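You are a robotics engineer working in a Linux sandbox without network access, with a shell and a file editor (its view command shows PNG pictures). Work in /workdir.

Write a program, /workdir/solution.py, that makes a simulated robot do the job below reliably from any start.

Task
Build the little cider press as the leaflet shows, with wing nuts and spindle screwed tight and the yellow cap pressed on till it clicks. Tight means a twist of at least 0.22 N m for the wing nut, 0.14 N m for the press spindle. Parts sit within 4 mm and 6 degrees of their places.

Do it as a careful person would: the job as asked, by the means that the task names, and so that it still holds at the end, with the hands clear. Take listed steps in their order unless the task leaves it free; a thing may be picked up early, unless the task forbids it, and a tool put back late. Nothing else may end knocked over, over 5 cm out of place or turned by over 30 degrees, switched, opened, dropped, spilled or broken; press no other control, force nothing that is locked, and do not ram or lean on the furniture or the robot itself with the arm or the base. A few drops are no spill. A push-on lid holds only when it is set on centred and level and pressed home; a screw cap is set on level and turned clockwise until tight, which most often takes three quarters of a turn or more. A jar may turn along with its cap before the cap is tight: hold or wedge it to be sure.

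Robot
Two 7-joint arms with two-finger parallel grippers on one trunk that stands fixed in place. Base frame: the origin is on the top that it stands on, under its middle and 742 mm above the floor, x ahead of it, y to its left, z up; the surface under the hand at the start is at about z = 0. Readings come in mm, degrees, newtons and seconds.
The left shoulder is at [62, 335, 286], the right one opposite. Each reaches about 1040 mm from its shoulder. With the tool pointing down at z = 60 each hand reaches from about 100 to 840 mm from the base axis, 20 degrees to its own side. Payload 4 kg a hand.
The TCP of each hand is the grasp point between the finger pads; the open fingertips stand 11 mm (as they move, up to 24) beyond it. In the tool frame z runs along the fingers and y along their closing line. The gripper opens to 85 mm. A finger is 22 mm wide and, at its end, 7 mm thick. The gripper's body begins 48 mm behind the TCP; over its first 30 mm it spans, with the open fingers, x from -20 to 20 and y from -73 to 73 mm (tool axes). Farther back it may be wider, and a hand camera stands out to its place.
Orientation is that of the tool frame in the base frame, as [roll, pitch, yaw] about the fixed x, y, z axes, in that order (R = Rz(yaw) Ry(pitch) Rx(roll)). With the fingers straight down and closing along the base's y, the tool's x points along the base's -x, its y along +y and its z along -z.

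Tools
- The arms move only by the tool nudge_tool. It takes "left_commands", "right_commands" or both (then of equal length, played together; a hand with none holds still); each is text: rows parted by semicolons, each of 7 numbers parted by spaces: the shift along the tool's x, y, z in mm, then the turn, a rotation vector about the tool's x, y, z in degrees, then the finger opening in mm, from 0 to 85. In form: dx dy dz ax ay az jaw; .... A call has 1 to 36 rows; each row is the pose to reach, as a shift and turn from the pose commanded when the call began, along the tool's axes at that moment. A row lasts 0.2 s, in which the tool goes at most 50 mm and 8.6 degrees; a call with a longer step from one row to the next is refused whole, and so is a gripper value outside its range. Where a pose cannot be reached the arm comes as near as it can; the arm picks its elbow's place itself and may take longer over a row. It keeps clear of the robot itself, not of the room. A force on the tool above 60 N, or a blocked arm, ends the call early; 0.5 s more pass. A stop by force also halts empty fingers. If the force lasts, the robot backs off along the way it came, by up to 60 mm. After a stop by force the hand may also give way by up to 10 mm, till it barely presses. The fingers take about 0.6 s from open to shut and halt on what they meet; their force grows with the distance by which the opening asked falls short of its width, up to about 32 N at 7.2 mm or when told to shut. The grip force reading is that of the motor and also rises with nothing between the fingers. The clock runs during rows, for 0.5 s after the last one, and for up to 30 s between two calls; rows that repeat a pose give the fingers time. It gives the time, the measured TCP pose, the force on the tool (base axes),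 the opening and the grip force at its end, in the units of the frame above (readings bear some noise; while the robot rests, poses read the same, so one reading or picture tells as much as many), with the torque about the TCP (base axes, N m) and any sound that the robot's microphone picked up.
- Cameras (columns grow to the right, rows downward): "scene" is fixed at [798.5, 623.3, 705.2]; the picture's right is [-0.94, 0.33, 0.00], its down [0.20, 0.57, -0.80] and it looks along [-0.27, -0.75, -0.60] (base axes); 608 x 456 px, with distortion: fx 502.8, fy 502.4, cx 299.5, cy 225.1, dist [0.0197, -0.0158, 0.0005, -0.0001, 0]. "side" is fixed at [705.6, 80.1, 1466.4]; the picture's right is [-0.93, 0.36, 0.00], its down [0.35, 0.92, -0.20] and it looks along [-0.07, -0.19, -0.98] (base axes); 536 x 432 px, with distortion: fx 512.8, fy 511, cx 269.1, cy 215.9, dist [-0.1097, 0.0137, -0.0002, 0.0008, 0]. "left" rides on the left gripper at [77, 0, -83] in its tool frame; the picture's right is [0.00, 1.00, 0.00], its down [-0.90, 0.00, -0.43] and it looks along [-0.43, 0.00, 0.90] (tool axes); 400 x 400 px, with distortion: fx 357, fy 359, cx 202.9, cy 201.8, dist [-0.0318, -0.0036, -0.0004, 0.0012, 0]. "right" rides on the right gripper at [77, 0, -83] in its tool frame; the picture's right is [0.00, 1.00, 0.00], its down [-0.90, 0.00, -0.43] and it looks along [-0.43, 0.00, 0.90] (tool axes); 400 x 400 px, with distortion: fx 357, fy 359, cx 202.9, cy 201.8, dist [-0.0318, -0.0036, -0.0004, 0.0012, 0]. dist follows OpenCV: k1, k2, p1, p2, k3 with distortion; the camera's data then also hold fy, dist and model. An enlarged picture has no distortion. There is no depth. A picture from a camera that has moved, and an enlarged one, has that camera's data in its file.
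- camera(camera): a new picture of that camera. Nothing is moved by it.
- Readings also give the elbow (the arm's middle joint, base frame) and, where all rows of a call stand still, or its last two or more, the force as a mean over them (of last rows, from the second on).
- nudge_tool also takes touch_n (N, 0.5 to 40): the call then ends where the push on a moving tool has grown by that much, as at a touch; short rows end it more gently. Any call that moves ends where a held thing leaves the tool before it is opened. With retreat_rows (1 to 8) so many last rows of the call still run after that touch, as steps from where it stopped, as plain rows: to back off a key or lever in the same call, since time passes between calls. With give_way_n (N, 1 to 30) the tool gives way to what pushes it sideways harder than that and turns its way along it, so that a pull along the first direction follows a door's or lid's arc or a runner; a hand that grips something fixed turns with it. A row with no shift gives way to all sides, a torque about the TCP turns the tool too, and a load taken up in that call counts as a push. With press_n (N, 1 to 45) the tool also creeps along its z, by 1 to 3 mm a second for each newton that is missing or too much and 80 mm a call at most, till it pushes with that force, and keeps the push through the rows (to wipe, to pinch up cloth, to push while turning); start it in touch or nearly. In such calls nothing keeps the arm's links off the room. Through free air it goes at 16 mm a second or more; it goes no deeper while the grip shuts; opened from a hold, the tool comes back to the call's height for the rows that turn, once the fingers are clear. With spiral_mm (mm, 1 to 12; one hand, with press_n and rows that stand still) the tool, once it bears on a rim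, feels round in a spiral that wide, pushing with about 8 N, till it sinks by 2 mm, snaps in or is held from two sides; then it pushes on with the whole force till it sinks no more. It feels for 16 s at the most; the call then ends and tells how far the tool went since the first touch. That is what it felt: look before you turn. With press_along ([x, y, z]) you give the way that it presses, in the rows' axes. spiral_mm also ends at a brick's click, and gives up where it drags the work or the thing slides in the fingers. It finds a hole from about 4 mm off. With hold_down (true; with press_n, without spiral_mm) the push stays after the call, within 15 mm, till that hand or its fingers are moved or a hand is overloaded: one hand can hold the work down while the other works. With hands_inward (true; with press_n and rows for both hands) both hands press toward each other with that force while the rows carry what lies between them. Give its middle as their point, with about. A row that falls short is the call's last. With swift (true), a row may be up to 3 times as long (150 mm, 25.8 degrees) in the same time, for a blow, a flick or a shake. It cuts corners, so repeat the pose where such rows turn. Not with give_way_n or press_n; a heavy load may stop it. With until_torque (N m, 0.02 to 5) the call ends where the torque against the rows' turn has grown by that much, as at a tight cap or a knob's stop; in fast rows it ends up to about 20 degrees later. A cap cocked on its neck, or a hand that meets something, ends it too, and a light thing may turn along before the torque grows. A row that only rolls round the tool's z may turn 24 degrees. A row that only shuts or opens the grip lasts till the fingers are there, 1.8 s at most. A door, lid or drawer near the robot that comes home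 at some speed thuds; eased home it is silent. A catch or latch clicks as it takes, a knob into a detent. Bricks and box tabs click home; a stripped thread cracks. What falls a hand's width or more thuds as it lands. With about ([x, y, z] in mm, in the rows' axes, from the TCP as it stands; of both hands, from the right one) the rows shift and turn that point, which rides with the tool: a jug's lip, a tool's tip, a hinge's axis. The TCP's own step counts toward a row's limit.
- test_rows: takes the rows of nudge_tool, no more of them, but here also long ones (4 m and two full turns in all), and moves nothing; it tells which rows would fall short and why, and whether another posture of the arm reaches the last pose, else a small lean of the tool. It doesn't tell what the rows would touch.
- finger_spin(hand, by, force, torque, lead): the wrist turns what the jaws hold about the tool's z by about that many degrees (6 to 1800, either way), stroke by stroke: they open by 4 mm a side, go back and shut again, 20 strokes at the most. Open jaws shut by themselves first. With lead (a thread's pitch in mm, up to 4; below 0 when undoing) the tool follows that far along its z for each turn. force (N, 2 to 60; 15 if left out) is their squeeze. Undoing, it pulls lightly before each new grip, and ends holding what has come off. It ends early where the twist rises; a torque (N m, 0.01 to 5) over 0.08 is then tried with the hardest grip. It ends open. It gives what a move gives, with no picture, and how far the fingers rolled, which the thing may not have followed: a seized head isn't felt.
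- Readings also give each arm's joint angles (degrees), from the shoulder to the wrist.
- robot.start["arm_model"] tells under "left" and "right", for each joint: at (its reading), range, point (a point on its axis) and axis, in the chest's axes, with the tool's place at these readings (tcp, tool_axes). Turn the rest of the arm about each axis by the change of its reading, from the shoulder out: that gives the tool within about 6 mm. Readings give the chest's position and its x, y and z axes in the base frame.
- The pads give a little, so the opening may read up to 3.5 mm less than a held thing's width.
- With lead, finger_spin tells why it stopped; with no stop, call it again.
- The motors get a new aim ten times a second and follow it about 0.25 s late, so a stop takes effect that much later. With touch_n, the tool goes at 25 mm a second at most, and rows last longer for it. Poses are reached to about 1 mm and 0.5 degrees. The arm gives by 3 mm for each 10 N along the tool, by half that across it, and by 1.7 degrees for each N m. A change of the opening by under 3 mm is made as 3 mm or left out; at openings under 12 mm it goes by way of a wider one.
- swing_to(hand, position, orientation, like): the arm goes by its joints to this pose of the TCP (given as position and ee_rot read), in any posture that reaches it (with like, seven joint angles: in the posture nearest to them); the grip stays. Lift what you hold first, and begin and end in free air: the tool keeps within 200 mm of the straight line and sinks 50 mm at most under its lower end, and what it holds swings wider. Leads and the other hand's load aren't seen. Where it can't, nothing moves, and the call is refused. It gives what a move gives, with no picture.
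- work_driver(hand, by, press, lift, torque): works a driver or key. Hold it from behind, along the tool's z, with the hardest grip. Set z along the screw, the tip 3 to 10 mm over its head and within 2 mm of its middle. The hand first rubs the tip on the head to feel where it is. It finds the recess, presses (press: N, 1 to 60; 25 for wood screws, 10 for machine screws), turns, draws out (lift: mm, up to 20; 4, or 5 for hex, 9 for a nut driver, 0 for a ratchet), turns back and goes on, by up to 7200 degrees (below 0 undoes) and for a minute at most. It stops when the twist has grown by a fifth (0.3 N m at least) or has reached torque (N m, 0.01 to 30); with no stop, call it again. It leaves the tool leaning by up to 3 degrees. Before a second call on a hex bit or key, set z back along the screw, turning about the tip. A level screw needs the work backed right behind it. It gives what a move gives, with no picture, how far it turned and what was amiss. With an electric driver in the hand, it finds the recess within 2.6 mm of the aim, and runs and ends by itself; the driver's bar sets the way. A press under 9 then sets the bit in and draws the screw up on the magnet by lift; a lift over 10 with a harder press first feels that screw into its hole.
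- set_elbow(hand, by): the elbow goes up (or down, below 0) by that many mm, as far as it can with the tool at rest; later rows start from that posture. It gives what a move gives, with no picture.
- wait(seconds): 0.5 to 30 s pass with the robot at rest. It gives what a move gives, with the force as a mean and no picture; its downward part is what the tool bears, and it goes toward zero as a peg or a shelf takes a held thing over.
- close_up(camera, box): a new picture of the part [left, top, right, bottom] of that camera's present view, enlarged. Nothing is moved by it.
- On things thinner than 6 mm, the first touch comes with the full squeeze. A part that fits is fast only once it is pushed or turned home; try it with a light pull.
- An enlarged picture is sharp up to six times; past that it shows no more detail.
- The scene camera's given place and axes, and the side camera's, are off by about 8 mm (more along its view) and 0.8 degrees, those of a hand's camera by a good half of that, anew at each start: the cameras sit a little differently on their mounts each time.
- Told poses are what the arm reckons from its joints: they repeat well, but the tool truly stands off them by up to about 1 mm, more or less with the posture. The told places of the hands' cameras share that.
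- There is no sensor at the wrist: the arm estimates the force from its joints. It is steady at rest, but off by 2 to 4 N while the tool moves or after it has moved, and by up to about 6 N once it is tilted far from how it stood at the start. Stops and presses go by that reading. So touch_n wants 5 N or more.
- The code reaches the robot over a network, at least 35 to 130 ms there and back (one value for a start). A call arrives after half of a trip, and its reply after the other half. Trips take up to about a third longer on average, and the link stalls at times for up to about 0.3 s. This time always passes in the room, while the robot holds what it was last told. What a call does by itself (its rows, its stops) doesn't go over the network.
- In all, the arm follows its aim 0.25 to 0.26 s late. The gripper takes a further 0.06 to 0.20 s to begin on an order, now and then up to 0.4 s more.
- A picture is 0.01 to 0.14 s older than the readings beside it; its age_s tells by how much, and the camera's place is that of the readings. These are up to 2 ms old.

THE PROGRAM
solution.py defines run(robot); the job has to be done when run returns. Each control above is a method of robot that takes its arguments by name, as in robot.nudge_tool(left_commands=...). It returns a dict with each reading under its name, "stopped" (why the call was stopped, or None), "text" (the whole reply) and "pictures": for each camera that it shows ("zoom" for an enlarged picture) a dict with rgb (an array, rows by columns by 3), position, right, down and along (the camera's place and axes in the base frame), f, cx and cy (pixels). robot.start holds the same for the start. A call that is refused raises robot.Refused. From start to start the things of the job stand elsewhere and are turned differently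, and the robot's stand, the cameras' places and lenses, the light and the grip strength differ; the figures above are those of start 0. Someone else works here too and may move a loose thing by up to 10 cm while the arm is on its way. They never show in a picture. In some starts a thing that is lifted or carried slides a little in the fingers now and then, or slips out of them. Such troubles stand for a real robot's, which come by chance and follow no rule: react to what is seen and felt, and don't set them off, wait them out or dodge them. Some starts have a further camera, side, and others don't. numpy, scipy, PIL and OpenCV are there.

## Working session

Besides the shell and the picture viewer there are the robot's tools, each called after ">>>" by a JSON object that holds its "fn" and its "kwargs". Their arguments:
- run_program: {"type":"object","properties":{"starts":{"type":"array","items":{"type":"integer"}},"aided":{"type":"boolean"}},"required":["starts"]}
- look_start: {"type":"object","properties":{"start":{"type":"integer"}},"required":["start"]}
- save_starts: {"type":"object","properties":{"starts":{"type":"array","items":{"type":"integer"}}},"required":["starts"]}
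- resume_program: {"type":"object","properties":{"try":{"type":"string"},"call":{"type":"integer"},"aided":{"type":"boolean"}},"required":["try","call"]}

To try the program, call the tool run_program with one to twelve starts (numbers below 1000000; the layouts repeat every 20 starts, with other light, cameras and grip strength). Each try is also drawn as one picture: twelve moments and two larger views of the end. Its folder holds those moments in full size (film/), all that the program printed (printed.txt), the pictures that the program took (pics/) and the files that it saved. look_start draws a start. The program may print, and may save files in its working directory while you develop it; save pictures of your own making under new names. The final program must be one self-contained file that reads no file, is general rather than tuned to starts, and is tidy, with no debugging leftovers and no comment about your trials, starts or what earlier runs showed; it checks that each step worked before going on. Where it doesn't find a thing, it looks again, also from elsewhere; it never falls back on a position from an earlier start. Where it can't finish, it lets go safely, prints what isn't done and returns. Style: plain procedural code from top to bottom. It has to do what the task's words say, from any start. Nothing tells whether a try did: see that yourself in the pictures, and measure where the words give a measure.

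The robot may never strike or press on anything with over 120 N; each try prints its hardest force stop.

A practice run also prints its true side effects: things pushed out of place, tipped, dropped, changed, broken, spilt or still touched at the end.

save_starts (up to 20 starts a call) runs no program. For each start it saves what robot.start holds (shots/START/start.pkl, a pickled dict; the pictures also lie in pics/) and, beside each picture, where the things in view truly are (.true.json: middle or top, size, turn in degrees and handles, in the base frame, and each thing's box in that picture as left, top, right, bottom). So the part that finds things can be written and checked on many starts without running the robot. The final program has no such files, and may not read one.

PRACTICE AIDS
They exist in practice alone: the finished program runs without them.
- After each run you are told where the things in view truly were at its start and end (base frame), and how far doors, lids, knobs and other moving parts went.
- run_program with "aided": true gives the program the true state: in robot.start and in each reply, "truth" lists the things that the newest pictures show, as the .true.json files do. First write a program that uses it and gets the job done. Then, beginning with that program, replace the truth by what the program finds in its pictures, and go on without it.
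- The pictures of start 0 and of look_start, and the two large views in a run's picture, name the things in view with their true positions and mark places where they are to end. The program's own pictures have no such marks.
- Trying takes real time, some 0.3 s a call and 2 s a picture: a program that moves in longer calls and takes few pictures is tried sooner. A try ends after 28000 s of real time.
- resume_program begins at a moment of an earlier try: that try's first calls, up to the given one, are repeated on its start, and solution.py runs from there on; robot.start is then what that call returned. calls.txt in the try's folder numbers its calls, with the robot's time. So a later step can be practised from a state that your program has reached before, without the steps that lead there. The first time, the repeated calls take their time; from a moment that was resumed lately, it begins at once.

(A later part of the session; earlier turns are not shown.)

```bash
cd /workdir; cat src/60_handle.py
```

```text
# ---------------------------------------------------------------- choosing a grip
# A grip is the tool's pose in the part's frame. Goals are pairs of a cost and a pose in the press's frame.

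def skew_of(pinch):
    """How far the faces that the two pads meet stand to either side of the closing line."""
    return pinch["width"] / 2 * np.tan(np.radians(wrapped(pinch["yaw"], 90)))


def contact(pinch, grip):
    """How long a stretch of the pinched faces the pads meet."""
    x, z = np.mgrid[-10:11, 0:24].reshape(2, -1)
    pad = moved(grip, np.c_[x, 0 * x, fingertips(pinch["width"]) - z])
    pad = pad[(pad[:, 2] >= pinch["low"]) & (pad[:, 2] <= pinch["high"])]
    across = pad @ np.cross(grip[:3, 1], [0, 0, 1])
    faces = [pad[np.abs(across - side * skew_of(pinch)) <= max(pinch["length"], 1)] for side in (-1, 1)]
    return min(norm(np.ptp(face, axis=0)) if len(face) else 0.0 for face in faces)


def grips_of(name, place):
    """The ways to pinch a part that lies at a place: their costs, pinches and grips. A skew pinch goes right to the ground."""
    ground, slope = lowest(name, place), np.degrees(np.arctan2(place[2, 1], place[2, 0]))
    for rank, pinch in enumerate(PINCHES[name]):
        tip, skew = fingertips(pinch["width"]), skew_of(pinch) != 0
        corners = np.array([[x, y * (pinch["opening"] / 2 + 7), tip] for x in (-11, 11) for y in (-1, 1)])
        if pinch["length"] == 0 or name == "hoop":
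            yaws = (slope if tilt_of(place) > 2 else 0) + np.arange(0, 360, 30)
        else:
            yaws = (pinch["yaw"], pinch["yaw"] + 180)
        shifts = {"beam": [(x, 0) for x in (0, -40, 40, -75, 75, -110, 110)], "hoop": [(0, -HOOP_RADIUS), (0, HOOP_RADIUS)]}
        for yaw, lean in itertools.product(yaws, (-90, 90) if skew else range(-176, 177, 8)):
            turn = downward(0, 0, pinch["hold"] + 5 + 11 * abs(np.sin(np.radians(lean))), yaw)
            if tilt_of(place @ turn @ pose(pitch=lean)) < 180 - (10 if skew else STEEPEST_LEAN) or abs((place @ turn)[2, 1]) > 0.6:
                continue
            for (x, y), up in itertools.product(shifts.get(name, [(0, 0)]), (0, -4, -8, -14, -22, -44, 6, 13.5)):
                tool = place @ turn @ pose(x, y, -up, pitch=lean) @ pose(z=5 - tip)
                depth = ground - moved(tool, corners)[:, 2].min()
                grip = inv(place) @ raised(tool, depth + 0.3 if skew else max(0.0, depth + 1.8))
                stretch = contact(pinch, grip)
                if stretch >= 4:
                    yield (12 if name == "nut" else 6) * rank + abs(x) / 8 + 3 * bool(up) + abs(up) / 3 + 2 * max(0, 8 - stretch), pinch, grip


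def crowding(room, tool, things, weight):
    """A cost for coming near things with the hand; with a weight of BARRED they must not be touched."""
    free = clearance(room, tool, things)
    return max(0.0, 8 - free) / 2 + weight * (np.clip(2 - free, 0, 15) if weight < BARRED else free < 0)


def best_goal(hand, name, pinch, grip, goals, limit=BARRED):
    """The cost and the pose of the goal that suits a grip best, of those that cost less than the limit."""
    part, press, options, best = PARTS[name], state[hand]["press"], [], None
    for cost, goal in goals:
        tool = press @ goal @ grip
        cost += strain(hand, tool)
        if cost < limit:
            camera_outside = tool[:2, 0] @ (tool - press)[:2, 3] > 0
            options.append((cost + strain(hand, raised(tool, part["mouth"] + 15)) / 1.01 + 1.5 * camera_outside, press @ goal))
    for cost, goal in sorted(options, key=lambda option: option[0]):
        if cost < min(limit, 0.9 * BARRED):
            room, tool = hand_shape(pinch["width"], pinch["width"] + 9), raised(goal @ grip, part["rest"] - 1)
            cost += crowding(room, tool, fixed_things(hand), BARRED) + crowding(room, tool, loose_parts(), 5)
            cost += BARRED * (clearance(body_of(name), raised(goal, part["rest"]), loose_parts()) < 2)
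            limit, best = (cost, goal) if cost < limit else (limit, best)
    return limit, best


def stand_off(name, pinch, grip):
    """How far back along its axis the tool must be for the fingertips to be clear of the part."""
    points = moved(inv(grip), SHAPES[name]["points"])
    return fingertips(pinch["width"]) - points[np.abs(points[:, 0]) < 25, 2].min() + 8


def plan(name, guess, goals, failed):
    """The hand, the part's pose, the pinch and the grip that suit both its place and a goal, unlike the tool poses that keep failing."""
    options, best, limit = [], None, 0.9 * BARRED
    for place in [guess, upended(name, guess)] if name in REVERSIBLE and tilt_of(guess) > 30 else [guess]:
        for cost, pinch, grip in grips_of(name, place):
            tool = place @ grip
            cost += 8 * max(0, sum(np.abs(six_of(inv(tool) @ other)).max() < 7 for other in failed) - 1)
            options += [(cost + strain(hand, tool) + 2 * is_parked(hand), hand, place, pinch, grip) for hand in HANDS]
    for cost, hand, place, pinch, grip in sorted(options, key=lambda option: option[0]):
        if cost >= limit:
            break
        tool, hover = place @ grip, place @ grip @ pose(z=-stand_off(name, pinch, grip) - 35)
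        camera = tool @ state[hand]["mount"]
        cost += max(strain(hand, hover), strain(hand, raised(tool, 60))) / 1.01
        cost += 3 * (camera[2, 2] > -0.5 or hidden(middle_of(name, place)[None], camera[:3, 3], standing(hand) + loose_parts())[0])
        cost += best_goal(hand, name, pinch, grip, goals, limit - cost)[0] if cost < limit else 0
        for extra, opening in ((0, pinch["opening"]), (4, pinch["width"] + 9)):
            room = hand_shape(pinch["width"], opening)
            if cost + extra < limit - 0.5 and clearance(room, tool, [(body_of(name), place)]) > -0.5:
                extra += (crowding(room, tool, fixed_things(hand), BARRED) + crowding(room, hover, fixed_things(hand), BARRED)
                          + crowding(room, tool, loose_parts() + state["stands"], 5))
                if cost + extra < limit - 0.5:
                    limit, best = cost + extra, (hand, place, dict(pinch, opening=opening), grip)
    return best


def resting_goals(name, near):
    """Free places on the board for a part to be gripped anew: upright if it can be, else as nearly so as it can.
    A squat part that is let go on the edge of its underside falls upright."""
    press, thing, things = state["left"]["press"], SHAPES[name], standing("left") + loose_parts() + state["stands"]
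    taken = moved(inv(press), np.r_[points_of(things), [moved(at, other["middle"]) for other, at in things]])[:, :2]
    spots, goals = np.mgrid[-380:381:20, -70:131:20].reshape(2, -1).T, []
    costs = (norm(spots - middle_of(name, inv(press) @ near)[:2], axis=1) / 50 + np.abs(spots[:, 1] - 50) / 30
             - np.minimum(cdist(spots, taken).min(axis=1), 80) / 6)
    costs[hidden(moved(press, np.insert(spots, 2, BOARD + 2, axis=1)), np.array([0, 0, 1e6]), things)] = np.inf
    spins = range(0, 360, thing["period"] // 2 or 30)
    tilts = (90,) if name in ("stave", "block", "spindle") else (38, 90)
    turns = [np.eye(4), pose(pitch=180)] + [pose(pitch=tilt) @ pose(yaw=spin) for tilt in tilts for spin in spins]
    while len(goals) < 70 * len(turns) and costs.min() < np.inf:
        spot, cost = spots[costs.argmin()], costs.min() + 15
        costs[norm(spots - spot, axis=1) < 70] = np.inf
        for yaw, turn in itertools.product(range(0, 360, 30), turns):
            goal = pose(*spot, 0, yaw) @ turn @ pose(*-thing["middle"])
            goal = raised(goal, BOARD - lowest(name, goal))
            if cdist(moved(goal, thing["points"][::4])[:, :2], taken[norm(taken - spot, axis=1) < thing["radius"] + 12]).min(initial=99) > 12:
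                goals.append((cost + tilt_of(goal), goal))
    return goals


# ---------------------------------------------------------------- taking and placing

def holds(hand, width):
    return -4 < state[hand]["width"] - width < 3


def let_go(hand, opening, distance):
    """Opens the fingers and draws them back along the tool."""
    state[hand]["load"] = None
    set_jaw(hand, opening)
    glide(hand, state[hand]["aim"] @ pose(z=-distance), step=25)


def drag(name, place):
    """Draws a part towards free room with the shut fingertips on its top. Tells whether a hand could get there."""
    points, press = moved(place, body_of(name)["points"]), state["left"]["press"]
    tall = points_of(fixed_things("left") + loose_parts() + state["stands"])
    tall = tall[tall[:, 2] > points[:, 2].min() + 4, :2]
    top = points[points[:, 2] > points[:, 2].max() - 2]
    top = top[norm(top - top.mean(axis=0), axis=1).argmin()] if name == "hoop" else top.mean(axis=0)
    way = max(circle(40, 0, sides=12), key=lambda way: sum(min(50, cdist((points + share * way)[::3, :2], tall).min()) for share in (0.2, 0.5, 1))
              - abs(moved(inv(press), top + way)[1] - 50) / 4 - abs(way @ place[:3, 0]) * (name in ("beam", "handle")))
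    options = []
    for hand, yaw, pitch, roll in itertools.product(HANDS, range(0, 360, 30), (0, -18, 18, -36, 36), (0, -25, 25)):
        tool = downward(*top, yaw) @ pose(pitch=pitch, roll=roll) @ pose(z=-fingertips(0))
        ends = (tool, pose(*way) @ tool, raised(tool, 45))
        cost = max(strain(hand, end) for end in ends)
        if cost < BARRED:
            options.append((cost + max(crowding(hand_shape(0, 4), end, fixed_things(hand) + loose_parts(), BARRED) for end in ends), hand, tool))
    cost, hand, tool = min(options, key=lambda option: option[0], default=(BARRED, None, None))
    if cost < BARRED:
        state["trail"] = top + way
        travel(use(hand), raised(tool, 45), 0)
        feel(hand, raised(tool, -8), 6)
        send(hand, between(state[hand]["aim"], pose(*way) @ state[hand]["aim"], 2), press_n=6, press_along=(-tool[2, :3]).tolist())
        lift(hand, 45)
    return cost < BARRED


def fetch(name, guess, goals, failed):
    """Lifts the part that lies at about the guessed place. Gives the hand that holds it. The hand wants to see
    the part between its fingers first, unless a search has just shown that it is there all the same."""
    way = plan(name, guess, goals, failed) or plan(name, guess, resting_goals(name, guess), failed)
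    if way is None:
        if not drag(name, guess):
            state["found"][name].append(guess)
        raise Trouble(f"the {name} lies where the fingers cannot get at it")
    hand, guess, pinch, grip = way
    arm, back, wary = state[use(hand)], stand_off(name, pinch, grip), all(gap(guess @ grip, tool) > 25 for tool in failed)
    failed.append(guess @ grip)
    state["trail"] = middle_of(name, guess)
    travel(hand, guess @ grip @ pose(z=-back - 35), pinch["opening"])
    place = inspect(hand, name, guess)
    if place is None and wary:
        raise Trouble(f"the {name} is not where it was seen")
    place = guess if place is None else place
    if np.abs(six_of(inv(guess) @ place)).max() > 6:
        state["found"][name].insert(0, place)
        state["trail"] = None
        raise Trouble(f"the {name} has shifted")
    if tilt_of(guess) > 1:
        place = raised(place, lowest(name, guess) - lowest(name, place))
    glide(hand, place @ grip @ pose(z=-back))
    feel(hand, place @ grip)
    seen = inspect(hand, name, place)
    if seen is None or gap(seen, place) > 3.5:
        seen = None if wary else place
    if seen is not None and norm((arm["pose"] - place @ grip)[:3, 3]) < 4:
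        set_jaw(hand, 0)
    if arm["jaw"] > 0 or not holds(hand, pinch["width"]):
        let_go(hand, pinch["opening"], back + 20)
        raise Trouble(f"the {name} was not gripped")
    centred = inv(grip)
    centred[[0, 2], 3] = (inv(arm["pose"]) @ seen)[[0, 2], 3]
    arm.update(load=name, pinch=pinch, grip=inv(centred), source=seen)
    state["trail"] = None
    lift(hand, 18 + max([7] + [stand["height"] for stand, _ in stand_under(name, seen)]))
    return hand


def measure_hold(hand):
    """Finds from a picture how the part lies in the fingers now; it may have slid or swung. Gives the view."""
    arm, name = state[hand], state[hand]["load"]
    thing = SHAPES[name]
    view = look(hand, middle_of(name, held_pose(hand)), thing["radius"] + 12)
    check_load(hand)
    tool, others = view["tool"], standing(hand)
    expected = tool @ inv(arm["grip"])
    pads = tool @ pose(z=fingertips(arm["width"]) - 6) @ pose(pitch=np.degrees(np.arctan2(-tool[2, 0], -tool[2, 2])))
    edges = visible_edges(thing, expected, view, others)
    slides = np.array([pads @ pose(x, 0, z, pitch=pitch) for x in range(-8, 9) for z in range(-5, 15) for pitch in range(-24, 25, 2)])
    slides = slides @ inv(pads) @ expected
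    ranks = np.argsort(-agreement(view, slides, edges[::1 + len(edges) // 120], 2.0).mean(axis=1))
    spin = bool(thing["period"]) or abs(expected[:3, 2] @ pads[:3, 2]) < 0.9
    place, quality = fit([view], thing, expected, (0.7, 0.7, 1.5, 0.7, 1, 0.7 * spin), others=others, pivot=pads)
    slid, merit = best_fit([view], thing, slides[ranks[:40:8]], (2, 0.7, 3, 1.5, 4, 2 * spin), others=others, pivot=pads)
    if merit > quality + 0.12:
        place, quality = slid, merit
    if quality < 0.4 or not holds(hand, arm["pinch"]["width"]):
        raise Trouble(f"the {name} lies askew in the fingers")
    arm["grip"] = inv(place) @ tool
    return view


def tip_target(hand, point):
    """The aim that brings the middle of the held part's underside to a point, without turning the tool."""
    arm = state[hand]
    target = arm["aim"].copy()
    target[:3, 3] = point + (arm["pose"] - held_pose(hand))[:3, 3]
    return target


def insert(hand, goal):
    """Lowers the held part into its place, as far as the fingers can follow it, and lets it go."""
    arm, name = state[hand], state[hand]["load"]
    part, width, hover = PARTS[name], arm["pinch"]["width"], PARTS[name]["mouth"] + 13
    travel(hand, raised(goal @ arm["grip"], hover + 2))
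    for x, y in ((0, 0), (0, 0), (0, 0.8), (0, -0.8), (1.2, 0), (-1.2, 0), (0, 1.6), (0, -1.6), (2.4, 0), (-2.4, 0)):
        for _ in range(3):
            view = measure_hold(hand)
            turn = six_of(inv(goal) @ held_pose(hand))[3:]
            depth = next((depth for depth in np.arange(-3, part["mouth"], 0.5)
                          if clearance(hand_shape(width, width + 9), raised(goal @ arm["grip"], depth), standing(hand)) > 1.2), BARRED)
            if depth > part["rest"] + 1 or strain(hand, goal @ arm["grip"]) >= BARRED:
                raise Trouble(f"the {name} cannot be set in as it lies in the fingers")
            if norm(turn) > 0.8:
                glide(hand, raised(goal @ arm["grip"], hover))
            if norm(turn) < 3:
                break
        point = moved(pose(*goal[:3, 3], heading(arm["pose"])), np.array([x, y, 0]))
        if name == "stave":
            others = standing(hand) + [(SHAPES[name], held_pose(hand))]
            seen, quality = fit([view], SHAPES["stripes"], arm["press"], (1, 1, 0, 0, 0, 0.1), (1.2, 0.8), others)
            point += (seen @ inv(arm["press"]) @ goal - goal)[:3, 3] * (quality > 0.6)
        glide(hand, tip_target(hand, point + [0, 0, hover - 2]))
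        feel(hand, tip_target(hand, point + [0, 0, depth]), 7)
        height = held_pose(hand)[2, 3] - goal[2, 3]
        if height < max(part["rest"], depth + 1):
            let_go(hand, width + 9, stand_off(name, arm["pinch"], arm["grip"]) + 32)
            return
        lift(hand, hover - height)
        if height > part["mouth"] + 6:
            break
    raise Trouble(f"the {name} does not go in")


def resting_place(hand, goals):
    """Where to set the held part down, if possible so that the next grip can take it to a goal or turn it farther up."""
    arm, name = state[hand], state[hand]["load"]
    rests, places = resting_goals(name, held_pose(hand)), []
    while len(places) < 10:
        place = best_goal(hand, name, arm["pinch"], arm["grip"], rests)[1]
        if place is None:
            break
        if not goals or plan(name, place, goals + [rest for rest in rests if tilt_of(rest[1]) < tilt_of(place) - 45], []):
            return place
        places.append(place)
        tried = inv(arm["press"]) @ place
        rests = [(cost + 3 * (gap(rest, tried) < 60), rest) for cost, rest in rests if not np.allclose(rest, tried)]
    return (places + [arm["source"]])[0]


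def set_down(hand, goals=()):
    """Sets a part that is still held down on the board, or else on what is under it."""
    arm, name = state[hand], state[hand]["load"]
    if name:
        with contextlib.suppress(Trouble):
            travel(hand, raised(resting_place(hand, goals) @ arm["grip"], 30))
    if arm["load"]:
        feel(hand, raised(arm["aim"], -15 - lowest(name, held_pose(hand))), 6)
        state["trail"] = middle_of(name, held_pose(hand))
        let_go(hand, arm["pinch"]["opening"], stand_off(name, arm["pinch"], arm["grip"]) + 20)


def locate(views, hand, name, goal, low, high):
    """The pose of a part that has been let go between two heights above its goal, or None."""
    thing, others, starts = SHAPES[name], standing(hand), []
    for yaw in np.arange(0, thing["period"], 4) if name in ("nut", "spindle") else [0]:
        stack = np.array([raised(goal, z) @ pose(yaw=yaw) for z in np.arange(low, high + 0.1, 0.7)])
        scores = sum(agreement(view, stack, visible_edges(thing, stack[0], view, others), 1.5).mean(axis=1) for view in views)
        starts += [(scores[k], stack[k]) for k in np.argsort(-scores)[:2]]
    starts = [start for _, start in sorted(starts, key=lambda start: -start[0])[:6]] + [goal]
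    loose = 1.5 if name in ("hoop", "plate", "block") else 0.4
    place, quality = best_fit(views, thing, starts, (loose, loose, 2, 1, 1, 3 * bool(thing["period"])), others=others)
    return place if quality > 0.35 else None
```

```bash
cd /workdir; cat src/50_find.py; cat dev/hook.py
```

```text
# ---------------------------------------------------------------- finding the press

def redness(rgb):
    red, green, blue = np.moveaxis(rgb.astype(np.float32) + 12, 2, 0)
    return (red > 1.9 * green) & (green < 1.35 * blue)


def press_guesses():
    """Places where the fixed cameras show something like the press's red base, the likeliest first."""
    guesses, thing = [], SHAPES["sockets"]
    for name in ("scene", "side"):
        if name in state["robot"].start["pictures"]:
            picture = state["robot"].camera(camera=name)["pictures"][name]
            lens = np.array([[picture["f"], 0, picture["cx"]], [0, picture.get("fy", picture["f"]), picture["cy"]], [0, 0, 1]])
            view = make_view(dict(picture, rgb=cv2.undistort(picture["rgb"], lens, np.array(picture.get("dist", [0] * 5), float))))
            view["slant"] = 4
            for place in sweep([view], thing, upright_turns(thing, 0, 3), pose(450), (450, 450), 3, most=4):
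                ring = project(view, moved(place, np.vstack([circle(radius, FLOOR) for radius in (25, 45, 78)])))
                red = sample(redness(view["rgb"]).astype(np.float32), ring[None]).mean()
                guesses.append((match_quality([view], thing, place) + 0.5 * red, place))
    guesses = [place for _, place in sorted(guesses, key=lambda guess: -guess[0])]
    return guesses[:3] + [pose(450, y) for y in (0, -200, 200)]


def sight_press(hand, guess):
    """The press's pose from a look at the guessed place, or None."""
    travel(hand, viewpoint(hand, guess[:3, 3] + [0, 0, FLOOR], azimuth(hand, guess), 370, 15), 85)
    views, thing = [look(hand)], SHAPES["sockets"]
    starts = sweep(views, thing, upright_turns(thing, 0, 1.5), pose(*guess[:2, 3]), (150, 150), 1.5, most=2)
    place, quality = best_fit(views, thing, starts, (5, 5, 4, 0.5, 0.5, 4), reaches=(4, 3, 2))
    return pose(*place[:2, 3], 0, yaw_of(place) + 180 * (place[:2, 1] @ place[:2, 3] < 0)) if quality > 0.3 else None


def calibrate(hand):
    """Fits the camera's mount and the press's pose, as this arm reckons it, to views of the floor's stripes."""
    arm, views, stripes = state[hand], [], SHAPES["stripes"]
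    press = arm["press"]
    floor, middle = press[:3, 3] + [0, 0, FLOOR], azimuth(hand, press)
    for turn, side in ((-90, 1), (-30, -1), (30, 1), (90, -1)):
        travel(hand, downward(*press[:2, 3], 262, middle + turn) @ pose(y=55 * side), 85)
        views.append(look(hand, floor, 75))
    glide(hand, downward(*press[:2, 3], 262, middle + 90))
    for turn in (90, 30, -30, -90):
        glide(hand, downward(*press[:2, 3], 170, middle + turn))
        views.append(look(hand, floor, 65))
    lift(hand, 90)
    spread = np.array([4, 4, 4, 0.5, 0.5, 0.5, 20, 20, 10])

    def placed(values):
        values = values * spread
        return arm["told mount"] @ twist(values[:6]), press @ pose(values[6], values[7], 0, values[8])

    def errors(values):
        mount, place = placed(values)
        return np.concatenate([misfit(dict(view, pose=view["tool"] @ mount), place, found) / 0.3
                               for view, found in zip(views, matches)] + [values])

    matches = []
    for view in views:
        rough = sweep([view], SHAPES["sockets"], [(pose(z=-18), np.arange(-3, 3.1, 1))], press, (22, 22), 1.2, 36)[0]
        matches.append(edge_matches(view, stripes, fit([view], stripes, rough, (2, 2, 5, 0.5, 0.5, 1), (1.2, 0.8))[0], 0.6))
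    values = np.zeros(9)
    for _ in range(3):
        values = least_squares(errors, values, loss="soft_l1").x
        mount, place = placed(values)
        for view in views:
            view["pose"] = view["tool"] @ mount
        matches = [edge_matches(view, stripes, place, 0.7) for view in views]
    if match_quality(views, stripes, place) < 0.5:
        return False
    arm.update(mount=mount, press=place)
    return True


def find_press():
    for hand in HANDS:
        park(hand)
    for guess in press_guesses():
        first = use(nearest_hand(guess))
        second = HANDS[1 - HANDS.index(first)]
        state[first]["press"] = sight_press(first, guess)
        if state[first]["press"] is not None:
            state.update(built=[("base", np.eye(4))],
                         shunned=[("table", np.eye(4))] + [("leaflet's space", pose(x)) for x in (-250, 250)])
            if calibrate(first):
                state[second]["press"] = state[first]["press"]
                if calibrate(use(second)) or calibrate(second):
                    return
            state.update(built=[], shunned=[])
    raise Failure("the press's base was not found")


# ---------------------------------------------------------------- finding the parts

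def stand_under(name, place):
    """What holds such a part upright on the board, as a list of things."""
    return [(SHAPES[name + "'s stand"], place)] if name + "'s stand" in SHAPES and tilt_of(place) < 8 else []


def is_possible(name, place):
    """Whether a part could lie so: resting on something, and not inside anything."""
    things = fixed_things("left") + loose_parts() + (state["stands"] if tilt_of(place) > 8 else [])
    room = clearance(body_of(name), place, things)
    core = min(distance_from(thing, moved(inv(at), middle_of(name, place)[None])) for thing, at in things)
    return room > -6.5 and core > 2 and (room < 6 or lowest(name, place) < 35)


def settled(name, place):
    """The place made exactly level and set on the board if it is nearly so, or else just clear of what is under it."""
    if name in REVERSIBLE and tilt_of(place) > 90:
        place = upended(name, place)
    if tilt_of(place) < 4:
        x, y, z = middle_of(name, place) - SHAPES[name]["middle"]
        place = pose(x, y, BOARD if abs(z - BOARD) < 3.5 else z, yaw_of(place))
    return raised(place, np.clip(-clearance(body_of(name), place, fixed_things("left")), 0, 3))


def judged(views, name, start, freedom):
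    """A part's pose refined from a start, and how sure it is. A lying stave has a plain face, unlike the racks' slats."""
    thing, others = SHAPES[name], standing("left") + loose_parts() + stand_under(name, start)
    place, quality = fit(views, thing, start, freedom, (3, 2, 1.2), others)
    if name == "stave" and tilt_of(place) > 8:
        quality -= 0.02 * max(0, mottling(views, thing, place, others) - 10)
    return place, quality * (quality > 0.15 and is_possible(name, place))


def variants(name, place, tipped):
    """Poses that look much like this one from above: spun about the part's own axis, or perhaps tipped about its top."""
    thing, place = SHAPES[name], upended(name, place) if name in REVERSIBLE and tilt_of(place) > 90 else place
    if name in THREADS:
        level = pose(*middle_of(name, place), yaw_of(place)) @ pose(*-thing["middle"]) if tilt_of(place) < 12 else place
        return [place] + [level @ pose(yaw=yaw) for yaw in range(0, thing["period"], 15)]
    if name == "stave" and tipped and tilt_of(place) < 25:
        top = place @ pose(z=thing["height"])
        return [top @ pose(pitch=pitch, roll=roll) @ pose(z=-thing["height"]) for pitch, roll in itertools.product(range(-12, 13, 4), repeat=2)]
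    return [place]


def clearest(views, name, starts, tipped, count):
    """Up to count different poses of a part, refined from starts, with how sure each is; the surest first."""
    freedom, found = (3, 3, 3, 6, 6, 6) if tipped else (3, 3, 0.1, 0.1, 0.1, 6), []
    for place, quality in sorted((judged(views, name, start, freedom) for start in starts), key=lambda fitted: -fitted[1]):
        if len(found) < count + 2 and all(norm(middle_of(name, place) - middle_of(name, other)) > 20 for other, _ in found):
            tries = [judged(views, name, start, freedom) for start in variants(name, place, tipped)]
            found.append(max(tries + [(place, quality)], key=lambda fitted: fitted[1]))
    return sorted(found, key=lambda fitted: -fitted[1])[:count]


def spot(views, name, area, spans, heights=None, count=1):
    """Up to count places in an area where views show such a part, the clearest first: upright on the board,
    or else turned any way, with its lowest point at or between some heights."""
    thing, rise = SHAPES[name], 0
    step = 2.5 if name == "beam" else np.clip(thing["radius"] / 16, 1.5, 2.5 if heights else 1.5)
    if not heights:
        turns = upright_turns(thing, BOARD, step)
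    elif name in RESTS:
        turns = resting_turns(name, heights)
    else:
        turns, rise = any_turns(name, min(heights), step), np.ptp(heights) + 10
    starts = sweep(views, thing, turns, area, spans, step, rise, 150 if rise or count > 2 else 80,
                   standing("left") + loose_parts(), None if rise else 6.5)
    found = clearest(views, name, starts, bool(heights), count)
    return [place for place, quality in found if quality > max(0.22 if heights else 0.17, 0.5 * found[0][1])]


def find_leaflet(side):
    """Keeps the hands out of all the space behind one side of the press, or just off the leaflet if it shows clearly."""
    area, thing = state["left"]["press"] @ pose(170 * side, -220), SHAPES["leaflet"]
    state["shunned"] = [(name, place) for name, place in state["shunned"] if place[0, 3] * side >= 0]
    views = look_around(use(nearest_hand(area)), area[:3, 3] + [0, 0, 60], 270, 4)
    starts = sweep(views, thing, [(np.eye(4), np.arange(-40, 41))], area, (240, 140), 6, most=20, apart=30)
    place, quality = best_fit(views, thing, starts, (8, 8, 2, 1, 1, 2), reaches=(12, 8, 6, 4, 3))
    if quality > 0.45:
        state["shunned"] = [("table", np.eye(4)), ("leaflet", inv(state["left"]["press"]) @ place)]


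def survey():
    """Looks over the board on both sides of the press, and then closer at the parts of which there are several.
    The leaflet stands behind the side that is free of staves."""
    press, views = state["left"]["press"], []
    stations = [press @ pose(along, 60, BOARD) for along in (-340, -120, 120, 340)]
    for hand in sorted(HANDS, key=is_parked):
        for station in (station for station in stations if nearest_hand(station) == hand):
            for turn in (-30, 30):
                tool = viewpoint(hand, station[:3, 3], azimuth(hand, station) + turn, 430, 15)
                if strain(hand, tool) < BARRED:
                    travel(use(hand), tool, 85)
                    views.append(look(hand))
    for name in sorted(PARTS, key=lambda name: (PARTS[name]["count"], -SHAPES[name]["radius"])):
        count = PARTS[name]["count"]
        places = spot(views, name, press @ pose(y=60), (480, 210), count=count)
        if count > 1 and places:
            group = np.mean([middle_of(name, place) for place in places if gap(place, places[0]) < 200], axis=0)
            close = look_around(nearest_hand(pose(*group)), group + [0, 0, SHAPES[name]["height"] / 4], 135, 3 + count // 4, 6)
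            places = spot(close, name, pose(*group[:2]), (150, 150), count=count) or places
        state["found"][name] = sorted((settled(name, place) for place in places), key=lambda place: gap(place, press))
        state["stands"] += [stand for place in state["found"][name] for stand in stand_under(name, place)]
    if state["found"]["stave"]:
        find_leaflet(-np.sign(sum((inv(press) @ place)[0, 3] for place in state["found"]["stave"])))


def pin_down(hand, name, guess):
    """The pose of a part, turned any way, from close views of where it seems to be; or None."""
    thing, starts = SHAPES[name], [guess]
    views = look_around(hand, middle_of(name, guess), thing["radius"] + 15, 3, 6)
    step = np.clip(thing["radius"] / 16, 1.0, 2.5)
    if views and thing["radius"] < 60:
        turns = any_turns(name, lowest(name, guess) - 6, step)
        starts += sweep(views, thing, turns, pose(*middle_of(name, guess)[:2]), (12, 12), step, 12, 30, standing(hand))
    place, quality = clearest(views, name, starts, True, 1)[0]
    return settled(name, place) if quality > 0.45 else None


def search(name, point, rejected):
    """Looks round a point for a missing part: upright on the board, lying low, or on the press.
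    Tells whether it found one, which then comes first among those found."""
    hand, area, press = nearest_hand(pose(*point)), pose(*point[:2]), state["left"]["press"]
    tops = {round(moved(place, part["corners"])[:, 2].max()) for thing, place in standing(hand) for part in thing["solids"]}
    stages = [(area, (140, 140), None), (area, (140, 140), [0, BOARD, 27])]
    stages += [(press, (135, 100), [top for top in tops if top > 30])] * int(gap(area, press) < 150)
    views = look_around(hand, np.r_[point[:2], 25 * len(stages) - 25], 175, 4, 6)
    state["searches"] += 1
    for area, spans, heights in stages if views else ():
        for guess in spot(views, name, area, spans, heights, 2 if heights else 1):
            if all(norm(middle_of(name, guess) - middle) > 8 for middle in rejected):
                place = pin_down(hand, name, guess)
                if place is not None:
                    state["found"][name].insert(0, place)
                    return True
                rejected.append(middle_of(name, guess))
    return False


def whereabouts(name):
    """The next place to try for a part, or None. One that has gone astray is searched for outwards from its trail,
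    and all over the table once no other of its kind is left."""
    press, trail, places = state["left"]["press"], state["trail"], state["found"][name]
    if missing(name) and (trail is not None or not places):
        points = [moved(press, np.array([x, y, 0])) for x in range(-400, 401, 200) for y in (-200, -20, 150)]
        points.sort(key=lambda point: gap(pose(*point), press if trail is None else pose(*trail)))
        points, rejected = [trail] * (trail is not None) + points, []
        for point in points[:5] if places else points:
            if state["searches"] >= MOST_SEARCHES or search(name, point, rejected):
                break
    state["trail"] = None
    return places.pop(0) if places else None


def inspect(hand, name, guess):
    """The exact pose of a part from a close look at where it should be, or None."""
    thing, middle, lying = SHAPES[name], middle_of(name, guess), tilt_of(guess) > 1
    views, area = [look(hand, middle, thing["radius"] + 12)], pose(*middle[:2])
    yaws = np.arange(-30, 31, 5) if thing["period"] or lying else [0]
    starts = [guess] + sweep(views, thing, [(inv(area) @ guess, yaws)], area, (14, 14), 0.7, most=2)
    freedom = (2, 2, 1.5, 1, 1, 3) if lying else (3, 3, 0.1, 0.1, 0.1, 4 * bool(thing["period"]))
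    others = standing(hand) + loose_parts() + stand_under(name, guess)
    place, quality = best_fit(views, thing, starts, freedom, others=others)
    if name in THREADS and not lying:
        place, quality = best_fit(views, thing, variants(name, place, False), freedom, others=others)
        place = place @ pose(yaw=wrapped(yaw_of(inv(guess) @ place), thing["period"]) - yaw_of(inv(guess) @ place))
    return place if quality > 0.45 else None

# ---- dev hook
import pickle as _pk, time as _tm, sys as _sys, traceback as _tb
np.set_printoptions(suppress=True,precision=2,linewidth=250,legacy='1.25')
_V=[];_T0=_tm.time();_N=[0,0.0];_LOG=open('log.txt','w',buffering=1)
_print=print;_GUARD=[7500,1400]
def log(*a): _print('%4d %6.1f'%tuple(_N),*a,file=_LOG)
def print(*a): log('##',*a);_print('%4d'%_N[0],*a)
def P6(m): return None if m is None else np.r_[m[:3,3],Rotation.from_matrix(m[:3,:3]).as_euler('xyz',degrees=True)[::-1]].round(1)
def _who(k=2):
    f=_sys._getframe(k);out=[]
    while f and len(out)<2:
        if f.f_code.co_name not in('g','<genexpr>','<listcomp>','follow','glide','look_around','send','look'): out.append(f.f_code.co_name)
        f=f.f_back
    return '<'.join(out)
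_look=look
def look(hand,*a,**k):
    v=_look(hand,*a,**k);v['n']=len(_V);v['hand']=hand;v['width']=state[hand]['width'];_V.append(v['n']);v['by']=_who();v['call']=_N[0]
    with open('views.pkl','ab') as f: _pk.dump({k:v[k] for k in('pose','tool','f','centre','rgb','n','hand','width','by','call')},f)
    return v
_fit=fit;_F=[]
def fit(views,thing,place,*a,**k):
    r=_fit(views,thing,place,*a,**k)
    name=[n for n,s in SHAPES.items() if s is thing]
    d=dict(name=name[0] if name else '?',views=[v.get('n') for v in views],cams=[v['pose'] for v in views],start=place,place=r[0],q=r[1]);_F.append(d)
    with open('fits.pkl','ab') as f: _pk.dump(d,f)
    return r
_send=send
def send(hand,poses,jaw=None,**o):
    who=_who();a=state[hand];r=None
    try:
        r=_send(hand,poses,jaw,**o);return r
    finally:
        e=six_of(inv(poses[-1])@a['pose']);stop=(r['stopped'] if r else 'EXC') or ''
        extra={k:v for k,v in (r or {}).items() if not k.startswith(('left','right','chest','text','time','stopped','pictures','stops so')) or 'short' in k}
        if stop or np.abs(e).max()>2.5 or extra or who.startswith(('tighten','press_on')) or (who.startswith('roll') and jaw==0) or (a['load'] and abs(a['width']-a['pinch']['width'])>2.5 and a['jaw']==0):
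            log('  send',who,hand,len(poses),P6(a['pose']),'e',e.round(1),'F',a['force'].round(1),'T',a['torque'],'w',a['width'],stop.replace('the force on the tool changed by as much as was asked','touch').split(';')[0][:90],extra or '', a['joints'] if np.abs(e).max()>2.5 and not stop else '')
def _wrap(name,fmt):
    f=globals()[name]
    def g(*a,**k):
        n=len(_F);t=_tm.process_time();pre=state[a[0]].get('grip') if a and isinstance(a[0],str) and a[0] in HANDS else None
        try: r=f(*a,**k)
        except Trouble:
            if name=='measure_hold': log(name,'FAILED',_q(_F[n:]))
            raise
        t=_tm.process_time()-t;log(name,fmt(a,r,_F[n:],pre),'cpu %.0f'%t if t>3 else '');return r
    globals()[name]=g
_q=lambda F:'v%s q'%(F[-1]['views'] if F else '')+' '.join('%.2f'%f['q'] for f in F[:9])
_D=lambda a,b:None if b is None else six_of(inv(a)@b).round(1)
_wrap('inspect',lambda a,r,F,p:f"{a[0]} {a[1]} {P6(r)} d {_D(a[2],r)} {_q(F)}")
_wrap('measure_hold',lambda a,r,F,p:f"{a[0]} {state[a[0]]['load']} w {state[a[0]]['width']} d {_D(p,state[a[0]]['grip'])} free {_D(p,inv(max(F[1:],key=lambda f:f['q'])['place'])@r['tool'])} {_q(F)}")
_wrap('locate',lambda a,r,F,p:f"{a[1]} {a[2]} {_D(a[3],r)} {_q(F)}")
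_J=[];_judged=judged
def judged(*a): r=_judged(*a);_J.append(r);return r
def _M(n,P): return np.r_[middle_of(n,inv(state['left']['press'])@P),tilt_of(P)].round().astype(int).tolist()
_wrap('spot',lambda a,r,F,p:f"{a[1]} v{[v['n'] for v in a[0]]} "+' '.join('%.2f%s'%([q for Q,q in _J if Q is P][0],_M(a[1],P)) for P in r[:PARTS[a[1]]['count']+2]))
_wrap('pin_down',lambda a,r,F,p:f"{a[1]} {None if r is None else (_M(a[1],r),P6(r))} v{F[-1]['views']} best %.2f raw %.2f"%(max(q for _,q in _J[-len(F):]),max(f['q'] for f in F)))
_wrap('search',lambda a,r,F,p:f"{a[0]} {moved(inv(state['left']['press']),a[1]).round()} {r} missing {missing(a[0])}")
_wrap('find_leaflet',lambda a,r,F,p:f"{_q(F)} {[(n,P6(P)) for n,P in state['shunned'][1:]]}")
_wrap('drag',lambda a,r,F,p:f"{a[0]} {r} trail {state['trail']}")
_wrap('resting_place',lambda a,r,F,p:f"{_M(state[a[0]]['load'],r)}")
_wrap('plan',lambda a,r,F,p:f"{a[0]} {len(a[2])} goals "+('None' if r is None else f"{r[0]} w{r[2]['width']}/{r[2]['opening']} grip {P6(r[3])} tool {P6(r[1]@r[3])} joints {state[r[0]]['joints']}"))
_wrap('calibrate',lambda a,r,F,p:f"{a[0]} {r} {P6(state[a[0]]['press'])} {six_of(inv(state[a[0]]['told mount'])@state[a[0]]['mount'])}")
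_wrap('tighten',lambda a,r,F,p:f"{(a[0],round(float(a[2]),3))} {r}")
_let_go=let_go
def let_go(hand,*a):
    if state[hand]['load']: log('let_go',state[hand]['load'],'in press frame',P6(inv(state[hand]['press'])@held_pose(hand)))
    return _let_go(hand,*a)
def dump_state(name='state.pkl'):
    _pk.dump({k:v for k,v in state.items() if k!='robot'},open(name,'wb'))
def load_state(robot,path):
    state.update(_pk.load(open(path,'rb')));state['robot']=robot;state.setdefault('searches',0)
    note(robot.wait(seconds=.5))
    for h in HANDS: state[h]['aim']=state[h]['pose']
class _R:
    def __init__(s,r): s.r=r;s.start=r.start;s.Refused=r.Refused
    def __getattr__(s,n):
        def f(*a,**k):
            if _tm.time()-_T0>_GUARD[0] or _N[0]>_GUARD[1]: raise RuntimeError('dev guard')
            x=getattr(s.r,n)(*a,**k);_N[0]+=1;_N[1]=x.get('time_s',_N[1])
            if n=='swing_to': log('swing',x[k['hand']+'_joint angles'])
            return x
        return f
_whereabouts=whereabouts
def whereabouts(name):
    log('=====',name,'real %.0f'%(_tm.time()-_T0))
    if name!='stave' or len(state['built'])==1 or state['trail'] is not None: dump_state('state_%d.pkl'%_N[0])
    return _whereabouts(name)
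_run=run
def run(robot):
    try: _run(_R(robot))
    except Exception: log(_tb.format_exc());_print(_tb.format_exc()[-600:])
    log('end real %.0f'%(_tm.time()-_T0));dump_state()
```

```bash
cd /workdir; for s in 20 21 25; do echo "=== $s"; awk '/===== spindle/{p=1} p' runs/027_start$s/log.txt | grep -E "=====|inspect|locate|let_go|tighten \(|measure_hold|##" | cut -c1-200; done
```

```text
=== 20
 640 1136.1 ===== spindle real 2208
 643 1142.1 inspect right spindle [606.1  55.   12.  -87.2   0.   -0. ] d [-1.3  1.3 -0.  -0.   0.  -0.4] v[109] q0.63 0.64 0.16 0.64 0.64 0.48 0.44 0.45 0.53 
 647 1147.1 inspect right spindle [606.1  55.1  12.  -87.6   0.   -0. ] d [-0.1  0.1 -0.   0.   0.  -0.4] v[110] q0.73 0.71 0.15 0.74 0.73 0.58 0.53 0.49 0.56 
 652 1156.4 measure_hold right spindle w 31.9 d [ 0.6 -0.5  0.3 -0.6  0.2 -0. ] free [ 2.  -0.6 -1.8 -0.7  0.  -0.8] v[111] q0.69 0.71 0.71 0.71 0.67 0.70 
 654 1161.3 let_go spindle in press frame [  0.5  -0.1 145.   91.9   0.3   0. ]
 659 1167.0 locate right spindle [-0.2 -0.5  9.4 -0.5  0.5 89.1] v[112] q0.80 0.81 0.80 0.80 0.78 0.79 0.12 
 678 1197.6 locate right spindle [-0.1 -0.5  7.7 -0.5  0.5 85.5] v[113] q0.80 0.81 0.80 0.80 0.81 0.80 0.19 
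 733 1306.5 locate right spindle [-0.2 -0.6  0.1 -0.7  0.1 18.7] v[114] q0.76 0.75 0.76 0.76 0.73 0.74 0.68 
 760 1347.2 tighten ('right', 0.125) False 
 766 1358.7 locate right spindle [-0.1 -0.5 -0.8 -0.7  0.1 13. ] v[115] q0.74 0.73 0.76 0.70 0.75 0.74 0.68 
 776 1376.3 locate right spindle [-0.2 -0.5 -0.7 -0.6  0.2 25.1] v[116] q0.75 0.76 0.74 0.74 0.71 0.75 0.59 
 780 1383.5 tighten ('right', 0.125) True 
 785 1390.2 locate right spindle [-0.2 -0.5 -0.6 -0.7  0.1 23.1] v[117] q0.76 0.74 0.76 0.69 0.73 0.76 0.60 
 785 1390.2 ===== handle real 2848
 788 1395.4 inspect right handle [515.9 116.3  12.  -89.9  -0.   -0. ] d [-2.9  0.5  0.  -0.  -0.   0.1] v[118] q0.80 0.87 0.25 
 792 1399.2 inspect right handle [515.8 116.2  12.  -89.9  -0.   -0. ] d [ 0.1 -0.2 -0.   0.   0.  -0. ] v[119] q0.74 0.74 0.42 
 798 1409.8 measure_hold right handle w 24.1 d [-0.5 -0.3 -0.6  0.   0.2  0.3] free [ 0.3 -0.2 -2.4  0.3  2.   0.5] v[120] q0.78 0.79 0.78 0.79 0.79 0.69 
 800 1413.5 let_go handle in press frame [ -0.1  -0.3 205.7  25.6  -0.1   0. ]
 804 1417.5 locate right handle [-0.1  0.1 -1.8  0.  -0.1  0.3] v[121] q0.72 0.72 0.72 
 804 1417.5 ===== cap real 2893
 809 1429.4 inspect left cap [515.6 244.6  12.  -92.    0.   -0. ] d [-1.2  0.4  0.  -0.   0.  -0. ] v[122] q1.04 1.04 0.25 
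 813 1433.4 inspect left cap [515.5 244.9  12.  -92.    0.   -0. ] d [-0.3 -0.2  0.  -0.   0.   0. ] v[123] q1.08 1.08 0.19 
 819 1444.5 measure_hold left cap w 21.6 d [-0.   0.2 -0.2 -0.  -0.1 -0. ] free [ 0.5  0.1 -0.7 -0.1 -0.7 -0. ] v[124] q0.80 0.81 0.82 0.82 0.64 0.67 
 824 1449.3 measure_hold left cap w 21.6 d [ 0.   0.  -0.  -0.  -0.1 -0. ] free [ 0.1 -0.   0.  -0.2 -0.3 -0. ] v[125] q0.81 0.81 0.76 0.79 0.74 0.76 
 829 1454.1 measure_hold left cap w 21.6 d [ 0.1 -0.  -0.  -0.  -0.1 -0. ] free [ 0.1 -0.  -0.1 -0.1 -0.2 -0. ] v[126] q0.82 0.81 0.78 0.56 0.80 0.79 
 834 1458.9 measure_hold left cap w 21.6 d [ 0.   0.  -0.  -0.  -0.1 -0. ] free [ 0.1  0.  -0.  -0.1 -0.2 -0. ] v[127] q0.83 0.83 0.81 0.81 0.77 0.68 
 839 1463.8 measure_hold left cap w 21.6 d [ 0.  -0.  -0.  -0.  -0.1  0. ] free [ 0.1 -0.1  0.  -0.2 -0.3  0. ] v[128] q0.84 0.82 0.79 0.44 0.81 0.47 
 844 1468.6 measure_hold left cap w 21.6 d [ 0.  0. -0. -0. -0.  0.] free [ 0.1 -0.  -0.1 -0.2 -0.1  0. ] v[129] q0.85 0.84 0.82 0.62 0.39 0.61 
 849 1473.4 measure_hold left cap w 21.6 d [ 0.   0.   0.  -0.  -0.1  0. ] free [ 0.3 -0.  -0.6 -0.   0.6  0. ] v[130] q0.74 0.74 0.73 0.62 0.39 0.74 
 851 1476.4 let_go cap in press frame [ -0.2   0.2 221.8  90.2  -0.3   0.4]
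 859 1492.0 locate right cap [-0.1  0.2  1.8  0.   0.1 -0. ] v[131] q1.10 1.10 1.10 
 873 1510.0 locate right cap [-0.1  0.4 -0.5  0.   0.1 -0. ] v[132] q1.04 1.05 1.07 
 874 1514.1 ## The press is built.
=== 21
 675 1168.9 ===== spindle real 2278
 678 1174.0 inspect right spindle [603.5  56.3  12.   -3.7   0.   -0. ] d [-2.1  0.3 -0.  -0.   0.   3.9] v[118] q0.61 0.27 0.46 0.62 0.62 0.62 0.44 0.42 0.41 
 682 1178.8 inspect right spindle [603.2  56.6  12.   -0.6   0.   -0. ] d [-0.3  0.2 -0.   0.  -0.   3.1] v[119] q0.73 0.74 0.25 0.74 0.74 0.63 0.49 0.45 0.43 
 687 1187.9 measure_hold right spindle w 31.9 d [ 0.2  0.5 -0.3 -0.1  0.2  0.1] free [ 2.   0.5 -3.   0.3 -0.   0.9] v[120] q0.69 0.69 0.68 0.69 0.52 0.52 
 689 1192.6 let_go spindle in press frame [ -1.4  -1.9 145.5  92.4   0.8   0.5]
 694 1200.3 locate right spindle [-0.1 -0.4 11.3 -0.3  0.3 87.5] v[121] q0.85 0.85 0.84 0.85 0.85 0.83 0.16 
 763 1326.8 locate right spindle [-0.2 -0.2  0.  -0.3  0.1 84.1] v[122] q0.82 0.84 0.80 0.82 0.84 0.84 0.80 
 772 1340.0 tighten ('right', 0.03) True 
 777 1345.2 locate right spindle [-0.1 -0.2 -0.  -0.4 -0.  72.8] v[123] q0.78 0.77 0.79 0.77 0.76 0.79 0.64 
 777 1345.2 ===== handle real 2749
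 780 1350.3 inspect right handle [512.8 115.9  12.   90.   -0.    0. ] d [ 0.1  2.2  0.   0.  -0.  -0.1] v[124] q0.41 0.87 0.28 
 784 1354.1 inspect right handle [513.  115.9  12.   89.9  -0.   -0. ] d [ 0.1 -0.2  0.  -0.  -0.  -0.1] v[125] q0.86 0.86 0.24 
 790 1364.4 measure_hold right handle w 24.0 d [ 0.3  0.4  0.3  0.  -0.3 -0.1] free [ 2.   0.5 -2.3  0.2  0.1 -0.1] v[126] q0.76 0.79 0.80 0.80 0.78 0.80 
 792 1368.0 let_go handle in press frame [ -0.5  -0.3 206.8 164.9  -0.3  -0.1]
 796 1371.9 locate right handle [-0.   0.  -0.3  0.1  0.3  0.1] v[127] q0.77 0.76 0.77 
 796 1371.9 ===== cap real 2798
 800 1381.9 inspect left cap [516.1 245.4  12.  -91.4   0.   -0. ] d [ 0.5 -0.8  0.  -0.   0.  -0. ] v[128] q1.04 1.04 0.20 
 804 1385.7 inspect left cap [516.2 245.4  12.  -91.4   0.   -0. ] d [-0.  0.  0. -0.  0.  0.] v[129] q1.02 1.02 0.15 
 810 1397.0 measure_hold left cap w 21.6 d [-0.   0.4 -0.  -0.  -0.1  0. ] free [-0.1  0.4  0.1 -0.  -0.2  0. ] v[130] q0.91 0.92 0.27 0.91 0.33 0.53 
 815 1401.8 measure_hold left cap w 21.6 d [-0.  0.  0. -0. -0.  0.] free [-0.   0.   0.1 -0.1 -0.   0. ] v[131] q0.94 0.94 0.87 0.92 0.84 0.87 
 820 1406.4 measure_hold left cap w 21.6 d [ 0.  0.  0.  0. -0. -0.] free [-0.   0.   0.1  0.  -0.  -0. ] v[132] q0.93 0.94 0.90 0.90 0.30 0.50 
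 822 1409.1 let_go cap in press frame [ -0.1  -0.1 222.3  -0.1  -0.    0.2]
 830 1424.4 locate right cap [-0.3 -0.   2.7  0.1  0.  -0. ] v[133] q1.12 1.12 1.10 
 842 1438.7 locate right cap [-0.5 -0.1  0.7  0.1  0.  -0. ] v[134] q1.08 1.09 1.08 
 843 1442.8 ## The press is built.
=== 25
 648 1103.4 ===== spindle real 2169
 652 1115.0 inspect left spindle [ 680.3  106.    12.  -134.2    0.    -0. ] d [ 0.2  0.  -0.  -0.   0.   4.8] v[109] q0.71 0.72 0.12 0.72 0.72 0.59 0.53 0.50 0.54 
 656 1119.8 inspect left spindle [ 679.9  105.9   12.  -137.5    0.    -0. ] d [ 0.4 -0.2 -0.   0.   0.  -3.3] v[110] q0.71 0.69 0.17 0.72 0.72 0.62 0.54 0.48 0.53 
 661 1129.6 measure_hold left spindle w 31.7 d [ 0.1  0.2 -0.3  0.3  0.2 -0.1] free [ 1.4  0.2 -2.1  0.4  0.1 -1.1] v[111] q0.58 0.60 0.60 0.59 0.58 0.60 
 663 1134.4 let_go spindle in press frame [  1.3   0.3 144.5   1.8  -0.4  -0.5]
 668 1142.0 locate left spindle [ 0.2 -0.3 10.6  0.2 -0.4  2.6] v[112] q0.77 0.74 0.78 0.70 0.76 0.78 0.12 
 737 1279.2 locate left spindle [ 0.4 -0.2  0.1  0.1 -0.6 13.8] v[113] q0.75 0.75 0.73 0.75 0.73 0.74 0.71 
 744 1289.9 tighten ('left', 0.1) True 
 749 1296.3 locate left spindle [ 0.3 -0.1 -0.1  0.1 -0.4  5.1] v[114] q0.76 0.77 0.77 0.78 0.77 0.77 0.77 
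 749 1296.3 ===== handle real 2661
 753 1302.5 inspect left handle [ 659.5  212.8   12.  -134.8   -0.     0. ] d [-0.9 -0.2  0.   0.  -0.   0.1] v[115] q0.85 0.85 0.27 
 757 1306.1 inspect left handle [ 659.5  213.4   12.  -134.8   -0.     0. ] d [-0.4 -0.4  0.   0.   0.  -0. ] v[116] q0.75 0.77 0.48 
 763 1316.3 measure_hold left handle w 24.0 d [ 0.2  0.2  0.4  0.  -0.6 -0.1] free [ 0.3  0.2  0.5  0.2 -1.1 -0.1] v[117] q0.76 0.77 0.76 0.77 0.76 0.76 
 768 1321.4 measure_hold left handle w 24.0 d [ 0.   0.   0.   0.  -0.4  0. ] free [-0.1  0.   0.2  0.2 -0.7  0. ] v[118] q0.77 0.78 0.74 0.75 0.77 0.76 
 773 1326.5 measure_hold left handle w 24.0 d [ 0.1 -0.   0.1  0.  -0.3  0. ] free [-0.3  0.1  0.4  0.4 -0.   0. ] v[119] q0.77 0.76 0.74 0.71 0.77 0.73 
 779 1332.3 measure_hold left handle w 24.0 d [ 0.   0.   0.1  0.  -0.1  0. ] free [-0.1  0.   0.2  0.2 -0.2  0. ] v[120] q0.76 0.76 0.75 0.73 0.76 0.76 
 784 1337.4 measure_hold left handle w 24.0 d [ 0.  -0.   0.   0.  -0.1  0.1] free [ 0.   0.   0.   0.1 -0.1  0. ] v[121] q0.76 0.76 0.76 0.73 0.70 0.72 
 786 1340.8 let_go handle in press frame [ -0.5   0.7 206.7   7.3   0.2  -0.2]
 790 1344.3 locate left handle [ 0.   0.2 -0.3 -0.  -0.5  0.3] v[122] q0.73 0.73 0.74 
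 790 1344.3 ===== cap real 2758
 793 1350.4 inspect left cap [ 751.3  304.2   12.  -135.8    0.    -0. ] d [-0.   0.4  0.  -0.   0.   0. ] v[123] q1.00 1.00 0.14 
 798 1355.4 inspect left cap [ 751.3  304.1   12.  -135.8    0.     0. ] d [ 0.1  0.1 -0.   0.   0.   0. ] v[124] q0.94 0.94 0.14 
 804 1366.6 measure_hold left cap w 22.1 d [0.  0.1 0.1 0.  0.  0. ] free [0.  0.1 0.  0.1 0.1 0. ] v[125] q0.74 0.74 0.64 0.72 0.73 0.32 
 809 1371.1 measure_hold left cap w 22.1 d [-0.  0.  0.  0.  0.  0.] free [-0.   0.  -0.   0.1  0.1  0. ] v[126] q0.82 0.82 0.80 0.59 0.47 0.79 
 814 1375.8 measure_hold left cap w 22.1 d [ 0. -0. -0. -0.  0. -0.] free [ 0.  -0.  -0.1 -0.   0.  -0. ] v[127] q0.77 0.77 0.34 0.56 0.63 0.52 
 816 1378.7 let_go cap in press frame [  0.1   0.5 221.9  60.1  -0.1   0.3]
 821 1384.9 locate left cap [-0.1  0.1  2.2  0.  -0.   0. ] v[128] q1.08 1.07 1.07 
 833 1399.0 locate left cap [-0.3  0.4  0.4  0.1 -0.  -0. ] v[129] q1.00 1.00 1.00 
 834 1403.6 ## The press is built.
```

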